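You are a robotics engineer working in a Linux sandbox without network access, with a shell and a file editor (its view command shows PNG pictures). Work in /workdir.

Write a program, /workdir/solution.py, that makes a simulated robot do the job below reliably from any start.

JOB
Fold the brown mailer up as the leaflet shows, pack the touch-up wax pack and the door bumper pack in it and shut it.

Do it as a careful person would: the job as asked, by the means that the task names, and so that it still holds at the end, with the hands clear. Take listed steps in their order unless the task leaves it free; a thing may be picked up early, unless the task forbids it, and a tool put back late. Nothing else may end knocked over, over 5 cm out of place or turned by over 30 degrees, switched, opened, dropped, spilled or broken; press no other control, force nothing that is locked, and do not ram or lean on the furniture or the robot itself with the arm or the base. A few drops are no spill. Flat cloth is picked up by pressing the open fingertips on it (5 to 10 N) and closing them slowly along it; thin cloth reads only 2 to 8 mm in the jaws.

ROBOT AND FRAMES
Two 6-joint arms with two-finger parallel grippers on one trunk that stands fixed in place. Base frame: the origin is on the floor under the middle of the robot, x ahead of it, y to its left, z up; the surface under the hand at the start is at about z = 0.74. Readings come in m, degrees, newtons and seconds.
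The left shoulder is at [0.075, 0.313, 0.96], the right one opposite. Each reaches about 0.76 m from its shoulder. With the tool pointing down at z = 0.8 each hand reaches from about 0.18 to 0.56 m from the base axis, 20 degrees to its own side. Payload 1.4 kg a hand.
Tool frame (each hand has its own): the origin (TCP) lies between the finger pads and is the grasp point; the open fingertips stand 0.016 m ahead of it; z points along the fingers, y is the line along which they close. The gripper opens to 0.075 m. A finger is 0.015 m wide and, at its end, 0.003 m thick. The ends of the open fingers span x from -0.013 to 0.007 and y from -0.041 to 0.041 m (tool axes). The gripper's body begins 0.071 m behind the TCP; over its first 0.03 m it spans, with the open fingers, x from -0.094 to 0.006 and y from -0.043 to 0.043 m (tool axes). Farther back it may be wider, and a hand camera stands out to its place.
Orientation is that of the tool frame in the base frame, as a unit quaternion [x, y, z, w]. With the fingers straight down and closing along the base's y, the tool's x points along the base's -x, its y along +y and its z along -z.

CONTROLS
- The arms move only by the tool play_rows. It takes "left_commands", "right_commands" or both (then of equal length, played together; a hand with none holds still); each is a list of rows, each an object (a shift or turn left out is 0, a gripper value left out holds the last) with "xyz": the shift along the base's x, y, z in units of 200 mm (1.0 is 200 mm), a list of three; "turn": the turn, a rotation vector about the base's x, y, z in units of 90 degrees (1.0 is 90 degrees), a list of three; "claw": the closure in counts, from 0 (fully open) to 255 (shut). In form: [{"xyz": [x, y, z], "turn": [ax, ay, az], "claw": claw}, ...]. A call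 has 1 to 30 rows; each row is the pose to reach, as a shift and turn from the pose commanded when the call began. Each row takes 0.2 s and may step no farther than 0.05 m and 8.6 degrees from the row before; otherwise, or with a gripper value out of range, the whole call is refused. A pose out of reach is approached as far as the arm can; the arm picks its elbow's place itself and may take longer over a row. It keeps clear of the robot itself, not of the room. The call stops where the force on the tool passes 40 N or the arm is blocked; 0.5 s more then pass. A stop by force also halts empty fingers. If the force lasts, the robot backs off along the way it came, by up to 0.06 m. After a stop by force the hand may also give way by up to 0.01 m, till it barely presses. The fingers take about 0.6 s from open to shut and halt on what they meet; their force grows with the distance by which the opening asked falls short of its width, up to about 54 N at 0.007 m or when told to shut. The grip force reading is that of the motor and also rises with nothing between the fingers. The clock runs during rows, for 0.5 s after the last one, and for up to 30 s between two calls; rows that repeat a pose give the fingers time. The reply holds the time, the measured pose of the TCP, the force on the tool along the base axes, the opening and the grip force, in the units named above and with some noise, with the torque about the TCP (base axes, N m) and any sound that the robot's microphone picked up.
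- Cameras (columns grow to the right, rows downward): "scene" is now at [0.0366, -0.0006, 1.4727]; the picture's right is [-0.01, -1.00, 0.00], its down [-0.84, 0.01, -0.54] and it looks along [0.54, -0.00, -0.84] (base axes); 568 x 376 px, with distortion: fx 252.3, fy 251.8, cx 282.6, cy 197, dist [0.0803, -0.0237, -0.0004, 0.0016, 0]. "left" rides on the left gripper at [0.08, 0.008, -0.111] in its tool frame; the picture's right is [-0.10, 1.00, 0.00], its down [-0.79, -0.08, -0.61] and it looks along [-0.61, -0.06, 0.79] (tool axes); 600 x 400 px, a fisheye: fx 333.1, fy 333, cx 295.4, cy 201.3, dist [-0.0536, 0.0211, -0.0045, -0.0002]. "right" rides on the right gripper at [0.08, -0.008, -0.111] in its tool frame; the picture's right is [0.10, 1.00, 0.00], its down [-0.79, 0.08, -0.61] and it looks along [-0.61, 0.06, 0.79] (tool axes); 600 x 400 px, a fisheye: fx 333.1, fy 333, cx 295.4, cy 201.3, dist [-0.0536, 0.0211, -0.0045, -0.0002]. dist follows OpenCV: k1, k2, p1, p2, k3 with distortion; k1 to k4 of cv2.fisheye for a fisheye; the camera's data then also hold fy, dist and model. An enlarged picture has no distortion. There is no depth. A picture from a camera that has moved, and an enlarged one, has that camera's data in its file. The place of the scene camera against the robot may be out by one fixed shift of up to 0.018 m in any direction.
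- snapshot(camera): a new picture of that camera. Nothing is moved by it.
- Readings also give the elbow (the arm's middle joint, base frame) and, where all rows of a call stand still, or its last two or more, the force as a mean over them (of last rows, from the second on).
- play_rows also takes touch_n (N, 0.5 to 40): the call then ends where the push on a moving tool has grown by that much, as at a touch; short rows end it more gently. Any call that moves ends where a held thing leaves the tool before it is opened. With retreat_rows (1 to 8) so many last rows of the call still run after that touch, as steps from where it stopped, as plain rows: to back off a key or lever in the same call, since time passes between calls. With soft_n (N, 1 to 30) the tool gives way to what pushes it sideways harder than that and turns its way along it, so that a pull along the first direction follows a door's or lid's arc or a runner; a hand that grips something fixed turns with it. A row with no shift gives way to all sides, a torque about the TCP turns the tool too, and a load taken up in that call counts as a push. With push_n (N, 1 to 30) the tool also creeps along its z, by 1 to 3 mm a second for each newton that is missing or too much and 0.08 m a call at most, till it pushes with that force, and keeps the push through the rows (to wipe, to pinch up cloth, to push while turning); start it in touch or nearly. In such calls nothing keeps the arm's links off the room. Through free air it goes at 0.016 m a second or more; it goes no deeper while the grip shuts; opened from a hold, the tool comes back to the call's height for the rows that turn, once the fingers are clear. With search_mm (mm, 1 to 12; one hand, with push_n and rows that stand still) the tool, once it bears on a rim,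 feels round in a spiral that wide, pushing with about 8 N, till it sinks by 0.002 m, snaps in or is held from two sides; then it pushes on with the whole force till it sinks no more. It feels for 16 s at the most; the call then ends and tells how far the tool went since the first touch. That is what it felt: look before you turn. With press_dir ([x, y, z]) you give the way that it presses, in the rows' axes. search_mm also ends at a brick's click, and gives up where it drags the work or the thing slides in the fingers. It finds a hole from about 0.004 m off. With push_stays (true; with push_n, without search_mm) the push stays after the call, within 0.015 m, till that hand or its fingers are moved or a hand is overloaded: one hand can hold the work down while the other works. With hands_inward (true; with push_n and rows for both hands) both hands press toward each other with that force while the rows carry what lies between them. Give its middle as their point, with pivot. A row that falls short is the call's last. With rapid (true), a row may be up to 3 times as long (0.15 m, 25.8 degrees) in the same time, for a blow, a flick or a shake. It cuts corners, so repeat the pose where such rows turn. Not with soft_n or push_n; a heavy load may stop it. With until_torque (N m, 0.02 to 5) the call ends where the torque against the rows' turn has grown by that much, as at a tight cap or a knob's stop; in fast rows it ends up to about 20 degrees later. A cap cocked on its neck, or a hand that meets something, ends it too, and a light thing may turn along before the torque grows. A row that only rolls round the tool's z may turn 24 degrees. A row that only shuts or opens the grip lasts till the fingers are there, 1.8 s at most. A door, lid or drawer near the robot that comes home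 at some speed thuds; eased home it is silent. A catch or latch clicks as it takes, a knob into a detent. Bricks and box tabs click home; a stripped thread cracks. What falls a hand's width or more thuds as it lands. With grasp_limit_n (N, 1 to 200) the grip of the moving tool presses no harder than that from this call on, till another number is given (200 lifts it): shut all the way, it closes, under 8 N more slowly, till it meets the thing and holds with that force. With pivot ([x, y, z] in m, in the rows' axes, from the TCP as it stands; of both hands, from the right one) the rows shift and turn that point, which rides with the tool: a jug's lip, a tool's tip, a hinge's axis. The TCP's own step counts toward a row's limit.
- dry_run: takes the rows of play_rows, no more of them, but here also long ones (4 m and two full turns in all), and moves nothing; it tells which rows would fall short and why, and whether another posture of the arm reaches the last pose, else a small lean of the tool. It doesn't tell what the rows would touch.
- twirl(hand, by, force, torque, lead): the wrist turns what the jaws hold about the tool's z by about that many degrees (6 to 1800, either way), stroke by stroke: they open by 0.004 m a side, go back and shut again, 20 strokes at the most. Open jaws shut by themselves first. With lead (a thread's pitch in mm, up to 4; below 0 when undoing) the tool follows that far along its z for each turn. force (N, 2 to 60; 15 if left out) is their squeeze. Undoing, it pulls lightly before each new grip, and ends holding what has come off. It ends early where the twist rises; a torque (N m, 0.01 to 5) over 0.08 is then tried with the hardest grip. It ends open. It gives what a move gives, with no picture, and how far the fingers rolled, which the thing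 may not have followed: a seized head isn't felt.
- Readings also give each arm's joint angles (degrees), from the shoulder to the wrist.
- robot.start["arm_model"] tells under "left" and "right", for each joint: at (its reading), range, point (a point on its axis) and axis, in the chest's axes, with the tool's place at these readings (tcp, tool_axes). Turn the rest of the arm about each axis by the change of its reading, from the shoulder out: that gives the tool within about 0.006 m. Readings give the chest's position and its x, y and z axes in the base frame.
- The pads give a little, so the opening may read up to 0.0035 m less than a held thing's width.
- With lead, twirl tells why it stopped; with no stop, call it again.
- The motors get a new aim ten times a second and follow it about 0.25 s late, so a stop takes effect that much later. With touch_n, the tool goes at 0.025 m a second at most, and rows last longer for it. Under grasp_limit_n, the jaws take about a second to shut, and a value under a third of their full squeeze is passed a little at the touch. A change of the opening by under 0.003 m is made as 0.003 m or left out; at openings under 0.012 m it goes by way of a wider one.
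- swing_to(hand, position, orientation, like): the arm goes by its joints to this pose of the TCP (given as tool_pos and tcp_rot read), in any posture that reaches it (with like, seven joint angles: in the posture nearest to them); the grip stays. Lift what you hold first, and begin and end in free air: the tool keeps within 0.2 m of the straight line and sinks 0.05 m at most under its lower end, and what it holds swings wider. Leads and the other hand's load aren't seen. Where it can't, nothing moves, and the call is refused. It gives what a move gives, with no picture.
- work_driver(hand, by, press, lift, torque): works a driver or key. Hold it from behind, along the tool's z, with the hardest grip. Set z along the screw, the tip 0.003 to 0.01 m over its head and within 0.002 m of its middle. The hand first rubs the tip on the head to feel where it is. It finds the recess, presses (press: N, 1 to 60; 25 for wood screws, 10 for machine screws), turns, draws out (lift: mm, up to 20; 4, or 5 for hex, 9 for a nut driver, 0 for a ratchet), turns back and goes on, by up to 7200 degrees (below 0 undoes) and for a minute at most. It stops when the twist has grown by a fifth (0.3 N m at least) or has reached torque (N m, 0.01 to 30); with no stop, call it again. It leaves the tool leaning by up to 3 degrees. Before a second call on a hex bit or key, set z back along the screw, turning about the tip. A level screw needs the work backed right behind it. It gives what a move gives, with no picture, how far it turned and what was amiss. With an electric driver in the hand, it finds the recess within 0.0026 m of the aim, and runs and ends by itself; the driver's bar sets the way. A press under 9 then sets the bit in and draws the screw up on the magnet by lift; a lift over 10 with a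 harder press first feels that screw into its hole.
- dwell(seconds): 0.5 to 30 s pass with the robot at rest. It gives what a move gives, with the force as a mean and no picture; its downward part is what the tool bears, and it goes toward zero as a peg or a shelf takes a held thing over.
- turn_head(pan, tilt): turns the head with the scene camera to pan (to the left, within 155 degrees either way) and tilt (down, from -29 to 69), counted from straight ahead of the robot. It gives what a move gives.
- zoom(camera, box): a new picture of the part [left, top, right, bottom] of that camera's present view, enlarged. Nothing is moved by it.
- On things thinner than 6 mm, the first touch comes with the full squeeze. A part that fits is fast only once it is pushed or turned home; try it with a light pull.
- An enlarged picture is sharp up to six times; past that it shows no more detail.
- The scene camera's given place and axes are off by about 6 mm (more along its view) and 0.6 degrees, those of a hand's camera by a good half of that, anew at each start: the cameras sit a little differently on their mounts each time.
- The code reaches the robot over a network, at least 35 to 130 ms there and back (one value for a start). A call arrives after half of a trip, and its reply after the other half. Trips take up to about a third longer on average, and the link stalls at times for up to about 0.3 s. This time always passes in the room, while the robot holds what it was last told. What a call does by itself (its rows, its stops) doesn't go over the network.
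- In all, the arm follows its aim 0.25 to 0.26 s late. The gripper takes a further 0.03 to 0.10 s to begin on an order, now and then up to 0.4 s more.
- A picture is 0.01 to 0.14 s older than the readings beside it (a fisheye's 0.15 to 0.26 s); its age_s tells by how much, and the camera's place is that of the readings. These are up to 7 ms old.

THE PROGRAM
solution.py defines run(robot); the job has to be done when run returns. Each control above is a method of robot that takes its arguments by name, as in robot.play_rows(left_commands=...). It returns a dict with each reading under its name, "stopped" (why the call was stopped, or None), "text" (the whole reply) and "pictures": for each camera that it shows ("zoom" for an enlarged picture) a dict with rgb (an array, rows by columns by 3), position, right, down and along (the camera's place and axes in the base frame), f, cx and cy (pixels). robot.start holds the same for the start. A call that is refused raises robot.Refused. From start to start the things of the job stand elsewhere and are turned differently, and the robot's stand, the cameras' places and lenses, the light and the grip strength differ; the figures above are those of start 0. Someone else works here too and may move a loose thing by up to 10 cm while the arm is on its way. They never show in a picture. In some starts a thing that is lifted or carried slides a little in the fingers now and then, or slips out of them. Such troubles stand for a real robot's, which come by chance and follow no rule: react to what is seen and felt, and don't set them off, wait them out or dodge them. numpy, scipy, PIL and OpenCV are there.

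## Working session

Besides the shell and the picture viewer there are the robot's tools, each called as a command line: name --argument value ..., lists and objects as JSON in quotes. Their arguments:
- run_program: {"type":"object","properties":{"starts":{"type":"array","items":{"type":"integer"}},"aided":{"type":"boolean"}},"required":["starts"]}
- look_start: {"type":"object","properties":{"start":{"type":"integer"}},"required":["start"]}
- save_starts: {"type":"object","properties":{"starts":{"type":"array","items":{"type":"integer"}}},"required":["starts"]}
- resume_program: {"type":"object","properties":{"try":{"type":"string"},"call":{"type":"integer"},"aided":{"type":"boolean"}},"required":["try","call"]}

Start 0 reads:
time: 0.0
left_tool_pos: [0.2989, 0.5563, 0.9548]
left_tcp_rot: [-0.002, 1.0, 0.009, 0.003]
left_force: [-0.1, -0.3, -0.9]
left_ft_torque: [0.0, -0.02, -0.01]
left_grip_width: 0.075
left_gripper_force: 0.0
left_joint angles: [-42.0, 23.6, 0.0, 81.7, 73.8, 90.5, -41.8]
left_elbow: [0.1539, 0.3838, 1.2018]
right_tool_pos: [0.2807, -0.435, 0.9935]
right_tcp_rot: [0.002, 1.0, -0.003, 0.0]
right_force: [-0.9, 1.0, 1.1]
right_ft_torque: [0.0, -0.01, 0.0]
right_grip_width: 0.075
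right_gripper_force: 0.0
right_joint angles: [-26.9, 5.4, 0.0, 95.9, 78.6, 90.3, -26.7]
right_elbow: [0.1, -0.3199, 1.223]
chest position: [-0.0001, -0.0, 0.9598]
chest axes: [[1.0, -0.0004, 0.0], [0.0004, 1.0, 0.0], [0.0, 0.0, 1.0]]
head pan, tilt: [-0.4, 57.3]
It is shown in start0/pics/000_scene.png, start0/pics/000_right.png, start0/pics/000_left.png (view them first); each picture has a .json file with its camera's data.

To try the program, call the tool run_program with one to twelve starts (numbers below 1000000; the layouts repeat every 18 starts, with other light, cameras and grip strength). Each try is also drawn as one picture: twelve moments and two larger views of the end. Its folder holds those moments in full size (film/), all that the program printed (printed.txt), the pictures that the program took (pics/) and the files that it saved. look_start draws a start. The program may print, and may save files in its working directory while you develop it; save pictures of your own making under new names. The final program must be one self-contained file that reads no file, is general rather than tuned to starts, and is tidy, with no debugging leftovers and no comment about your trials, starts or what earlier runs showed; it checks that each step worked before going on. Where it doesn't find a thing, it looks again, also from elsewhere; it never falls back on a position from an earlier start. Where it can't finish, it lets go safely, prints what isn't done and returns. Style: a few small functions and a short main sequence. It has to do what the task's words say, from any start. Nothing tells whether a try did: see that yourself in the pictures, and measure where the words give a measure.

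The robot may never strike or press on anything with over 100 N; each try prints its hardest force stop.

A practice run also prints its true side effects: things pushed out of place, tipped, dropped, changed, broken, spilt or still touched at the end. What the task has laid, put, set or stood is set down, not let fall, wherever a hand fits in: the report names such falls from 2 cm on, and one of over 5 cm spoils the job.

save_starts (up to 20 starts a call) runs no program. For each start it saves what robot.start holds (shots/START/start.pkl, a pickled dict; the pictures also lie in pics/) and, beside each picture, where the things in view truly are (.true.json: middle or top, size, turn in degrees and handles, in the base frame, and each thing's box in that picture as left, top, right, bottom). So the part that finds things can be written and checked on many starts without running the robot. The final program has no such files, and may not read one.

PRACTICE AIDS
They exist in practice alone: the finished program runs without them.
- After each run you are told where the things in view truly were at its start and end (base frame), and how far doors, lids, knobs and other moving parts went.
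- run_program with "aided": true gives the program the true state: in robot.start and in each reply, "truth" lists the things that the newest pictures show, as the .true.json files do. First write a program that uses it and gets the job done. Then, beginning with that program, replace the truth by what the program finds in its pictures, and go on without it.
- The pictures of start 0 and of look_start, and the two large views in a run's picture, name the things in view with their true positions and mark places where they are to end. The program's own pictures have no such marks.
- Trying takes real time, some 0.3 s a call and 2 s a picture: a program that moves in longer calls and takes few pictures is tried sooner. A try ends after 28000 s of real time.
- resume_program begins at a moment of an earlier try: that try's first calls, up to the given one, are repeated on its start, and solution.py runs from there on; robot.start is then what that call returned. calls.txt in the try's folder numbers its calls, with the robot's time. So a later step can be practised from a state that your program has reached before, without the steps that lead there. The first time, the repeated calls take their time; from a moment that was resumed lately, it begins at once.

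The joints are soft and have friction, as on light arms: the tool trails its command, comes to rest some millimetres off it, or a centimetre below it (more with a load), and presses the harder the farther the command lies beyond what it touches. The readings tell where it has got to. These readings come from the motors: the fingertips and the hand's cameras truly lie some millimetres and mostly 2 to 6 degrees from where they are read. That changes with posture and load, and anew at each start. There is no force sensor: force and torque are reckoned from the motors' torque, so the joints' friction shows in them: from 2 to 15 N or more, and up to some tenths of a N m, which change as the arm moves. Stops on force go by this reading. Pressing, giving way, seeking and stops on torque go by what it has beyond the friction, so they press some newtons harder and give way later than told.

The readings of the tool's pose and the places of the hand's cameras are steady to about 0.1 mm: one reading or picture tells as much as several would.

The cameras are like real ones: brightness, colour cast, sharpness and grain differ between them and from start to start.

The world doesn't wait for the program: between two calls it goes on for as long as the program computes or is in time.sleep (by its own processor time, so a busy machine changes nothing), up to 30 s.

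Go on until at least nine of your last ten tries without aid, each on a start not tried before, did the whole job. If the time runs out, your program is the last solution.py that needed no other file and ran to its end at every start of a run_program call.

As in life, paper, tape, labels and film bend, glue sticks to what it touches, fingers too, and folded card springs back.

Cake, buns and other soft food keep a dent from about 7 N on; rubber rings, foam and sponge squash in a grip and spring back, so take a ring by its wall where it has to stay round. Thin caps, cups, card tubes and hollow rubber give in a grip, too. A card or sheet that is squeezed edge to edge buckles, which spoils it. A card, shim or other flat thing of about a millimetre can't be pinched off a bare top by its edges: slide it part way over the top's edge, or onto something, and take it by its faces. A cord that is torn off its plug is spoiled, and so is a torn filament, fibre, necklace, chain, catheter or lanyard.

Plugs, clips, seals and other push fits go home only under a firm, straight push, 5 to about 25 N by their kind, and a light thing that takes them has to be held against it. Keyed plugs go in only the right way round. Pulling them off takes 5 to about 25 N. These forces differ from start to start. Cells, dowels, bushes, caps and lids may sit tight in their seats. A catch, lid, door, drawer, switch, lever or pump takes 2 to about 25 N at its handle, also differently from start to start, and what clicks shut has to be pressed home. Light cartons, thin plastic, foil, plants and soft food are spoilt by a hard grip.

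```bash
cd /workdir; ls -laR . | head -50; nproc; free -g; python3 -c "import cv2, scipy, numpy; print(cv2.__version__, scipy.__version__, numpy.__version__)"
```

```text
.:
total 16
drwxr-xr-x  4 agent agent 4096 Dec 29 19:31 .
drwxr-xr-x 22 root  root  4096 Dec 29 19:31 ..
drwxr-xr-x  2 agent agent 4096 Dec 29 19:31 pics
drwxr-xr-x  3 agent agent 4096 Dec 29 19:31 start0

./pics:
total 8
drwxr-xr-x 2 agent agent 4096 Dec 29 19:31 .
drwxr-xr-x 4 agent agent 4096 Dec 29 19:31 ..

./start0:
total 12
drwxr-xr-x 3 agent agent 4096 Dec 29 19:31 .
drwxr-xr-x 4 agent agent 4096 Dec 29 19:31 ..
drwxr-xr-x 2 agent agent 4096 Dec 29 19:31 pics

./start0/pics:
total 896
drwxr-xr-x 2 agent agent   4096 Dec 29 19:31 .
drwxr-xr-x 3 agent agent   4096 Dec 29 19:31 ..
-rw-r--r-- 1 agent agent    272 Jan  1  1970 000_left.json
-rw-r--r-- 1 agent agent 293402 Jan  1  1970 000_left.png
-rw-r--r-- 1 agent agent    278 Jan  1  1970 000_right.json
-rw-r--r-- 1 agent agent 309036 Jan  1  1970 000_right.png
-rw-r--r-- 1 agent agent    276 Jan  1  1970 000_scene.json
-rw-r--r-- 1 agent agent 287776 Jan  1  1970 000_scene.png
2
               total        used        free      shared  buff/cache   available
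Mem:               3           0           3           0           0           3
Swap:              0           0           0
4.12.0 1.16.1 2.3.5
```

View /workdir/start0/pics/000_scene.png

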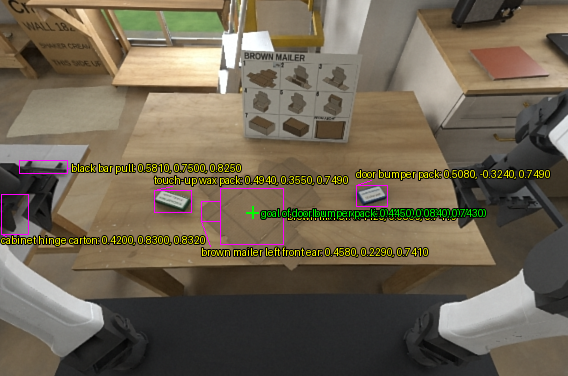

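View /workdir/start0/pics/000_right.png

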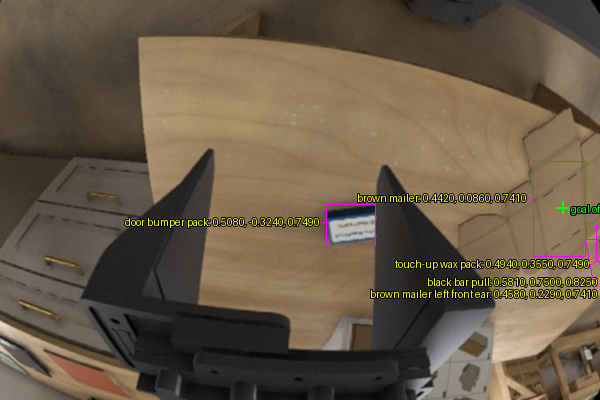

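View /workdir/start0/pics/000_left.png

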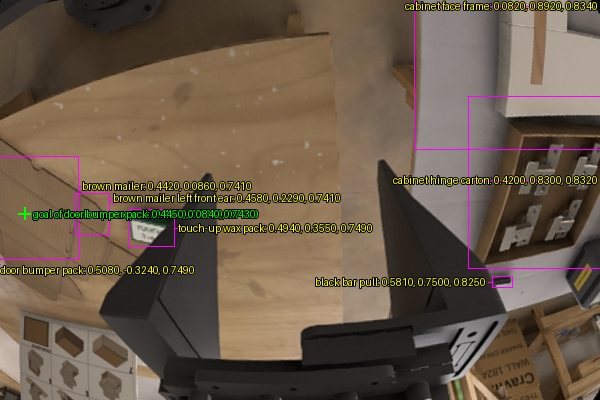

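save_starts --starts '[0,1,2,3,4,5,6,7,8,9,10,11,12,13,14,15,16,17]'

```text
shots/0: start.pkl, pics/000_scene.true.json, pics/000_right.true.json, pics/000_left.true.json
shots/1: start.pkl, pics/000_scene.true.json, pics/000_right.true.json, pics/000_left.true.json
shots/2: start.pkl, pics/000_scene.true.json, pics/000_right.true.json, pics/000_left.true.json
shots/3: start.pkl, pics/000_scene.true.json, pics/000_right.true.json, pics/000_left.true.json
shots/4: start.pkl, pics/000_scene.true.json, pics/000_right.true.json, pics/000_left.true.json
shots/5: start.pkl, pics/000_scene.true.json, pics/000_right.true.json, pics/000_left.true.json
shots/6: start.pkl, pics/000_scene.true.json, pics/000_right.true.json, pics/000_left.true.json
shots/7: start.pkl, pics/000_scene.true.json, pics/000_right.true.json, pics/000_left.true.json
shots/8: start.pkl, pics/000_scene.true.json, pics/000_right.true.json, pics/000_left.true.json
shots/9: start.pkl, pics/000_scene.true.json, pics/000_right.true.json, pics/000_left.true.json
shots/10: start.pkl, pics/000_scene.true.json, pics/000_right.true.json, pics/000_left.true.json
shots/11: start.pkl, pics/000_scene.true.json, pics/000_right.true.json, pics/000_left.true.json
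shots/12: start.pkl, pics/000_scene.true.json, pics/000_right.true.json, pics/000_left.true.json
shots/13: start.pkl, pics/000_scene.true.json, pics/000_right.true.json, pics/000_left.true.json
shots/14: start.pkl, pics/000_scene.true.json, pics/000_right.true.json, pics/000_left.true.json
shots/15: start.pkl, pics/000_scene.true.json, pics/000_right.true.json, pics/000_left.true.json
shots/16: start.pkl, pics/000_scene.true.json, pics/000_right.true.json, pics/000_left.true.json
shots/17: start.pkl, pics/000_scene.true.json, pics/000_right.true.json, pics/000_left.true.json
```

```bash
cd /workdir; cat start0/pics/*.json; ls -R shots | head -30
```

```text
{"position": [0.219, 0.5619, 1.0648], "right": [0.094, 0.9954, 0.0178], "down": [0.7837, -0.085, 0.6154], "along": [0.614, -0.0439, -0.7881], "f": 333.1, "cx": 295.4, "cy": 201.3, "fy": 333.0, "dist": [-0.0536, 0.0211, -0.0045, -0.0002], "model": "fisheye", "age_s": 0.24}{"position": [0.1996, -0.4427, 1.1038], "right": [-0.0941, 0.9955, -0.0044], "down": [0.7875, 0.0772, 0.6115], "along": [0.6092, 0.0541, -0.7912], "f": 333.1, "cx": 295.4, "cy": 201.3, "fy": 333.0, "dist": [-0.0536, 0.0211, -0.0045, -0.0002], "model": "fisheye", "age_s": 0.201}{"position": [0.0366, -0.0006, 1.4727], "right": [-0.0078, -1.0, 0.0], "down": [-0.8414, 0.0066, -0.5404], "along": [0.5403, -0.0042, -0.8414], "f": 252.3, "cx": 282.6, "cy": 197.0, "fy": 251.8, "dist": [0.0803, -0.0237, -0.0004, 0.0016, 0], "model": "radial", "age_s": 0.047}shots:
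0
1
10
11
12
13
14
15
16
17
2
3
4
5
6
7
8
9

shots/0:
pics
start.pkl

shots/0/pics:
000_left.json
000_left.png
000_left.true.json
000_right.json
000_right.png
```

```bash
cd /workdir; cat shots/0/pics/000_scene.true.json; echo; cat shots/0/pics/000_left.true.json; echo; python3 -c "
import pickle
d=pickle.load(open('shots/0/start.pkl','rb'))
for k,v in d.items():
    if k=='pictures':
        for c,p in v.items():
            print(c,{a:(b if a!='rgb' else b.shape) for a,b in p.items()})
    else: print(k,':',v)
"
```

```text
{"time_s": 0.0, "things": [{"name": "brown mailer", "centre": [0.442, 0.086, 0.741], "size": [0.186, 0.113, 0.003], "yaw": -133.0, "tilt": 0, "foot_top_z": [0.74, 0.743], "box": [220, 188, 283, 244]}, {"name": "touch-up wax pack", "centre": [0.494, 0.355, 0.749], "size": [0.11, 0.045, 0.018], "yaw": 70.0, "tilt": 0, "foot_top_z": [0.74, 0.758], "box": [154, 190, 191, 212]}, {"name": "brown mailer inside", "top": [0.445, 0.084, 0.743], "size": [0.142, 0.086], "yaw": -133.0}, {"name": "door bumper pack", "centre": [0.508, -0.324, 0.749], "size": [0.085, 0.052, 0.018], "yaw": -72.0, "tilt": 0, "foot_top_z": [0.74, 0.758], "box": [356, 185, 387, 206]}, {"name": "cabinet hinge carton", "centre": [0.42, 0.83, 0.832], "size": [0.172, 0.168, 0.025], "yaw": 180.0, "tilt": 0, "foot_top_z": [0.82, 0.845], "box": [1, 194, 28, 234]}, {"name": "black bar pull", "centre": [0.581, 0.75, 0.825], "size": [0.156, 0.036, 0.011], "yaw": -95.0, "tilt": 1, "foot_top_z": [0.819, 0.831], "box": [19, 160, 67, 173]}, {"name": "brown mailer left front ear", "centre": [0.458, 0.229, 0.741], "handles": [[0.474, 0.241, 0.741]], "moves": "turns", "axis": [0.73, -0.69, 0.0], "pivot": [0.439, 0.213, 0.741], "now": -0.0, "shut_open": [90.0, 0.0], "box": [201, 201, 220, 221]}, {"name":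 "cabinet face frame", "centre": [0.082, 0.892, 0.834], "size": [0.46, 0.365, 0.028], "yaw": -177.0, "tilt": 0, "foot_top_z": [0.82, 0.848]}]}
{"time_s": 0.0, "things": [{"name": "brown mailer", "centre": [0.442, 0.086, 0.741], "size": [0.186, 0.113, 0.003], "yaw": -133.0, "tilt": 0, "foot_top_z": [0.74, 0.743], "box": [-5, 156, 78, 259]}, {"name": "touch-up wax pack", "centre": [0.494, 0.355, 0.749], "size": [0.11, 0.045, 0.018], "yaw": 70.0, "tilt": 0, "foot_top_z": [0.74, 0.758], "box": [128, 209, 174, 246]}, {"name": "brown mailer inside", "top": [0.445, 0.084, 0.743], "size": [0.142, 0.086], "yaw": -133.0}, {"name": "door bumper pack", "centre": [0.508, -0.324, 0.749], "size": [0.085, 0.052, 0.018], "yaw": -72.0, "tilt": 0, "foot_top_z": [0.74, 0.758], "box": [-50, 231, -28, 262]}, {"name": "cabinet hinge carton", "centre": [0.42, 0.83, 0.832], "size": [0.172, 0.168, 0.025], "yaw": 180.0, "tilt": 0, "foot_top_z": [0.82, 0.845], "box": [468, 96, 623, 268]}, {"name": "black bar pull", "centre": [0.581, 0.75, 0.825], "size": [0.156, 0.036, 0.011], "yaw": -95.0, "tilt": 1, "foot_top_z": [0.819, 0.831], "box": [492, 276, 512, 287]}, {"name": "brown mailer left front ear", "centre": [0.458, 0.229, 0.741], "handles": [[0.474, 0.241, 0.741]], "moves": "turns", "axis": [0.73, -0.69, 0.0], "pivot": [0.439, 0.213, 0.741], "now": -0.0, "shut_open": [90.0, 0.0], "box": [75, 193, 109, 234]}, {"name": "cabinet face frame", "centre": [0.082, 0.892, 0.834], "size": [0.46, 0.365, 0.028], "yaw": -177.0, "tilt": 0, "foot_top_z": [0.82, 0.848], "box": [414, -146, 654, 149]}]}
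stopped : None
text : time: 0.0
left_tool_pos: [0.2989, 0.5563, 0.9548]
left_tcp_rot: [-0.002, 1.0, 0.009, 0.003]
left_force: [-0.1, -0.3, -0.9]
left_ft_torque: [0.0, -0.02, -0.01]
left_grip_width: 0.075
left_gripper_force: 0.0
left_joint angles: [-42.0, 23.6, 0.0, 81.7, 73.8, 90.5, -41.8]
left_elbow: [0.1539, 0.3838, 1.2018]
right_tool_pos: [0.2807, -0.435, 0.9935]
right_tcp_rot: [0.002, 1.0, -0.003, 0.0]
right_force: [-0.9, 1.0, 1.1]
right_ft_torque: [0.0, -0.01, 0.0]
right_grip_width: 0.075
right_gripper_force: 0.0
right_joint angles: [-26.9, 5.4, 0.0, 95.9, 78.6, 90.3, -26.7]
right_elbow: [0.1, -0.3199, 1.223]
chest position: [-0.0001, -0.0, 0.9598]
chest axes: [[1.0, -0.0004, 0.0], [0.0004, 1.0, 0.0], [0.0, 0.0, 1.0]]
head pan, tilt: [-0.4, 57.3]
time : 0.0
left_tool_pos : [0.2989, 0.5563, 0.9548]
left_tcp_rot : [-0.002, 1.0, 0.009, 0.003]
left_force : [-0.1, -0.3, -0.9]
left_ft_torque : [0.0, -0.02, -0.01]
left_grip_width : 0.075
left_gripper_force : 0.0
left_joint angles : [-42.0, 23.6, 0.0, 81.7, 73.8, 90.5, -41.8]
left_elbow : [0.1539, 0.3838, 1.2018]
right_tool_pos : [0.2807, -0.435, 0.9935]
right_tcp_rot : [0.002, 1.0, -0.003, 0.0]
right_force : [-0.9, 1.0, 1.1]
right_ft_torque : [0.0, -0.01, 0.0]
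right_grip_width : 0.075
right_gripper_force : 0.0
right_joint angles : [-26.9, 5.4, 0.0, 95.9, 78.6, 90.3, -26.7]
right_elbow : [0.1, -0.3199, 1.223]
chest position : [-0.0001, -0.0, 0.9598]
chest axes : [[1.0, -0.0004, 0.0], [0.0004, 1.0, 0.0], [0.0, 0.0, 1.0]]
head pan, tilt : [-0.4, 57.3]
scene {'position': array([ 3.6600e-02, -6.0000e-04,  1.4727e+00]), 'right': array([-0.0078, -1.    ,  0.    ]), 'down': array([-0.8414,  0.0066, -0.5404]), 'along': array([ 0.5403, -0.0042, -0.8414]), 'f': 252.3, 'cx': 282.6, 'cy': 197.0, 'fy': 251.8, 'dist': array([ 0.0803, -0.0237, -0.0004,  0.0016,  0.    ]), 'model': 'radial', 'age_s': 0.047, 'rgb': (376, 568, 3)}
right {'position': array([ 0.1996, -0.4427,  1.1038]), 'right': array([-0.0941,  0.9955, -0.0044]), 'down': array([0.7875, 0.0772, 0.6115]), 'along': array([ 0.6092,  0.0541, -0.7912]), 'f': 333.1, 'cx': 295.4, 'cy': 201.3, 'fy': 333.0, 'dist': array([-0.0536,  0.0211, -0.0045, -0.0002]), 'model': 'fisheye', 'age_s': 0.201, 'rgb': (400, 600, 3)}
left {'position': array([0.219 , 0.5619, 1.0648]), 'right': array([0.094 , 0.9954, 0.0178]), 'down': array([ 0.7837, -0.085 ,  0.6154]), 'along': array([ 0.614 , -0.0439, -0.7881]), 'f': 333.1, 'cx': 295.4, 'cy': 201.3, 'fy': 333.0, 'dist': array([-0.0536,  0.0211, -0.0045, -0.0002]), 'model': 'fisheye', 'age_s': 0.24, 'rgb': (400, 600, 3)}
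arm_model : {'left': {'at': [-41.98, 23.62, 0.0, 81.67, 73.84, 90.51, -41.77], 'range': [[-148.0, 173.0], [-88.0, 118.0], [0.0, 0.0], [2.0, 175.0], [-88.0, 88.0], [2.0, 178.0], [-118.0, 118.0]], 'point': [[0.06, 0.3, -0.0409], [0.0749, 0.3134, 0.0], [0.0749, 0.3134, 0.0], [0.1535, 0.3841, 0.2419], [0.3409, 0.5528, 0.2352], [0.3711, 0.58, 0.1618], [0.342, 0.5541, 0.1259]], 'axis': [[0.0, 0.0, -1.0], [-0.6689, 0.7433, 0.0], [0.0, 0.0, 0.0], [-0.6689, 0.7433, 0.0], [-0.6689, 0.7433, 0.0], [0.7432, 0.6688, 0.0154], [-0.0055, -0.0169, 0.9998]], 'slides': [False, False, False, False, False, False, False], 'tcp': [0.2987, 0.5562, -0.0053], 'tool_axes': [[-1.0, -0.0038, -0.0056], [-0.0039, 0.9999, 0.0169], [0.0055, 0.0169, -0.9998]]}, 'right': {'at': [-26.86, 5.37, 0.0, 95.89, 78.63, 90.27, -26.7], 'range': [[-148.0, 173.0], [-88.0, 118.0], [0.0, 0.0], [2.0, 175.0], [-88.0, 88.0], [2.0, 178.0], [-118.0, 118.0]], 'point': [[0.06, -0.3, -0.0409], [0.0779, -0.309, 0.0], [0.0779, -0.309, 0.0], [0.0999, -0.3202, 0.2628], [0.3247, -0.4341, 0.2738], [0.3601, -0.452, 0.1999], [0.3248, -0.4343, 0.1645]], 'axis': [[0.0, 0.0, 1.0], [0.4519, 0.8921, 0.0], [0.0, 0.0, 0.0], [0.4519, 0.8921, 0.0], [0.4519, 0.8921, 0.0], [-0.8921, 0.4519, -0.0019], [-0.0004, -0.005, -1.0]], 'slides': [False, False, False, False, False, False, False], 'tcp': [0.2808, -0.4348, 0.0336], 'tool_axes': [[-1.0, 0.0028, 0.0004], [0.0028, 1.0, -0.005], [-0.0004, -0.005, -1.0]]}}
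```

```bash
cd /workdir; mkdir -p tmp; python3 -c "
import cv2, numpy as np
for g in range(3):
    ims=[cv2.imread(f'shots/{s}/pics/000_scene.png') for s in range(g*6,g*6+6)]
    ims=[cv2.resize(i,None,fx=1.4,fy=1.4,interpolation=cv2.INTER_CUBIC) for i in ims]
    print([i.shape for i in ims])
    H=max(i.shape[0] for i in ims); W=max(i.shape[1] for i in ims)
    ims=[cv2.copyMakeBorder(i,0,H-i.shape[0],0,W-i.shape[1],0) for i in ims]
    cv2.imwrite(f'tmp/m{g}.png',np.vstack([np.hstack(ims[k*2:k*2+2]) for k in range(3)]))
"
```

```text
[(526, 795, 3), (526, 795, 3), (526, 795, 3), (526, 795, 3), (526, 795, 3), (526, 795, 3)]
[(526, 795, 3), (526, 795, 3), (526, 795, 3), (526, 795, 3), (526, 795, 3), (526, 795, 3)]
[(526, 795, 3), (526, 795, 3), (526, 795, 3), (526, 795, 3), (526, 795, 3), (526, 795, 3)]
```

View /workdir/tmp/m0.png

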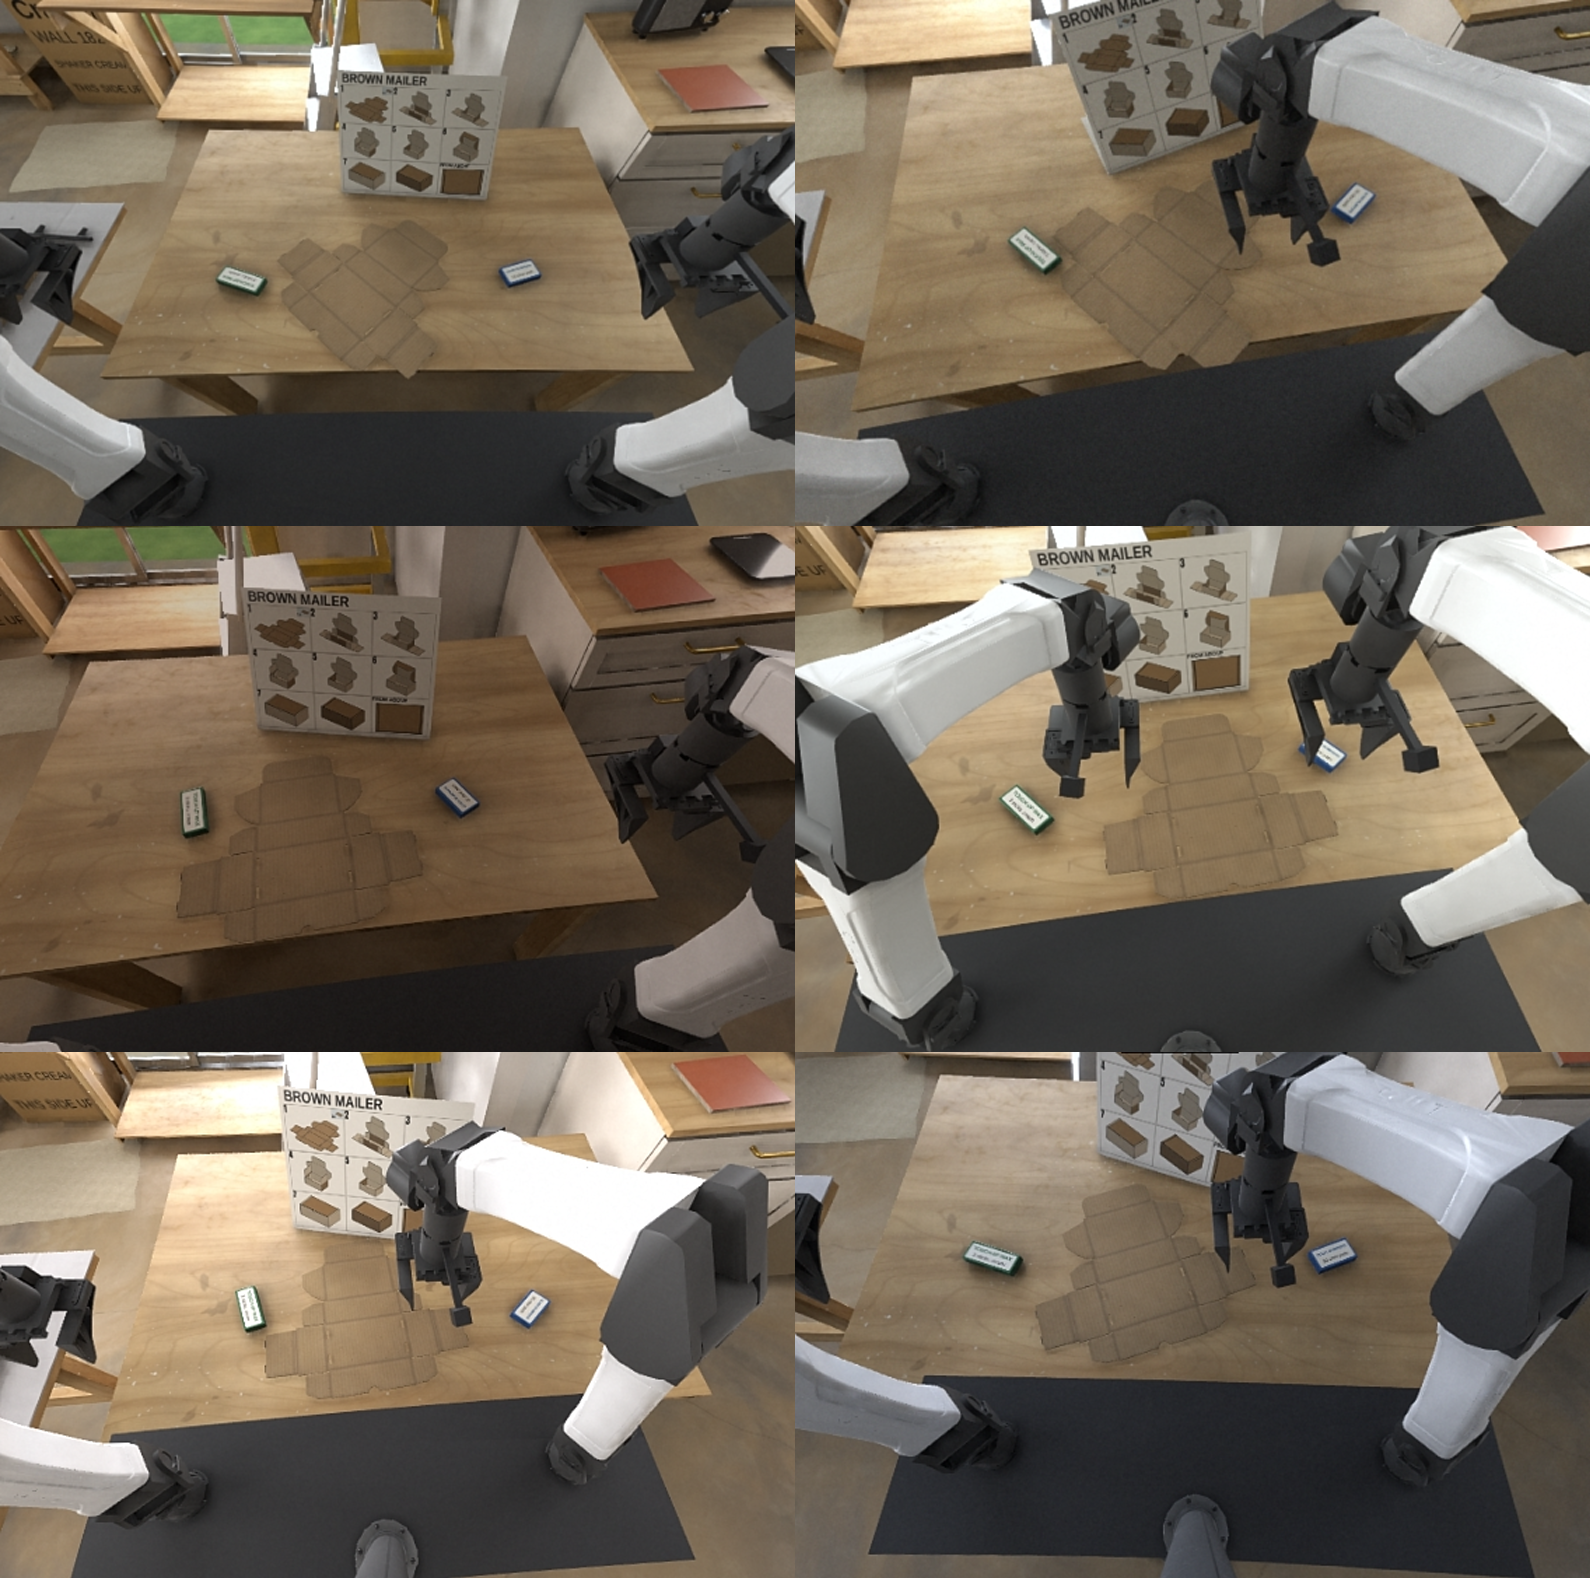

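View /workdir/tmp/m1.png

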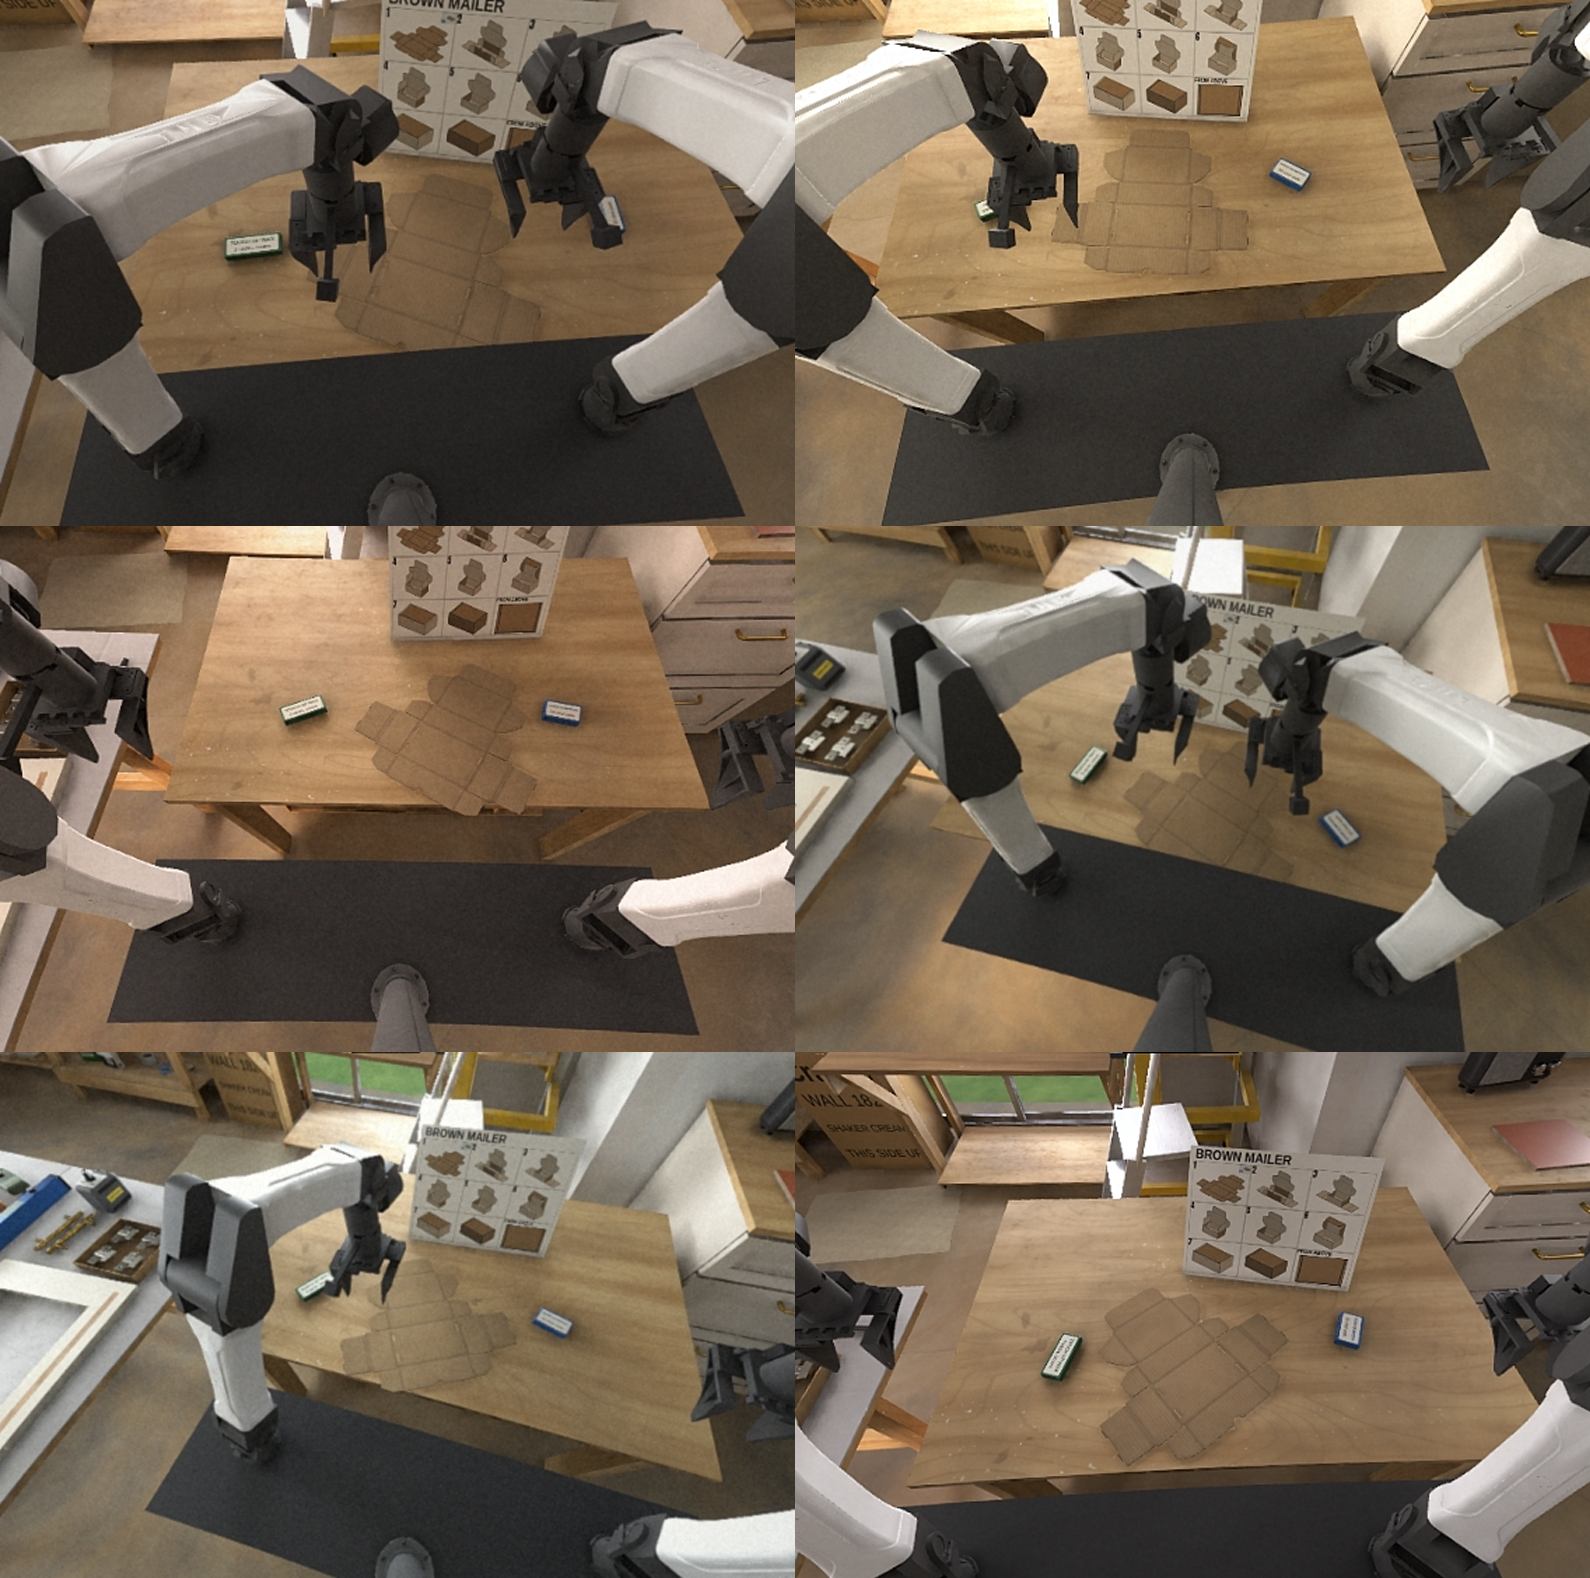

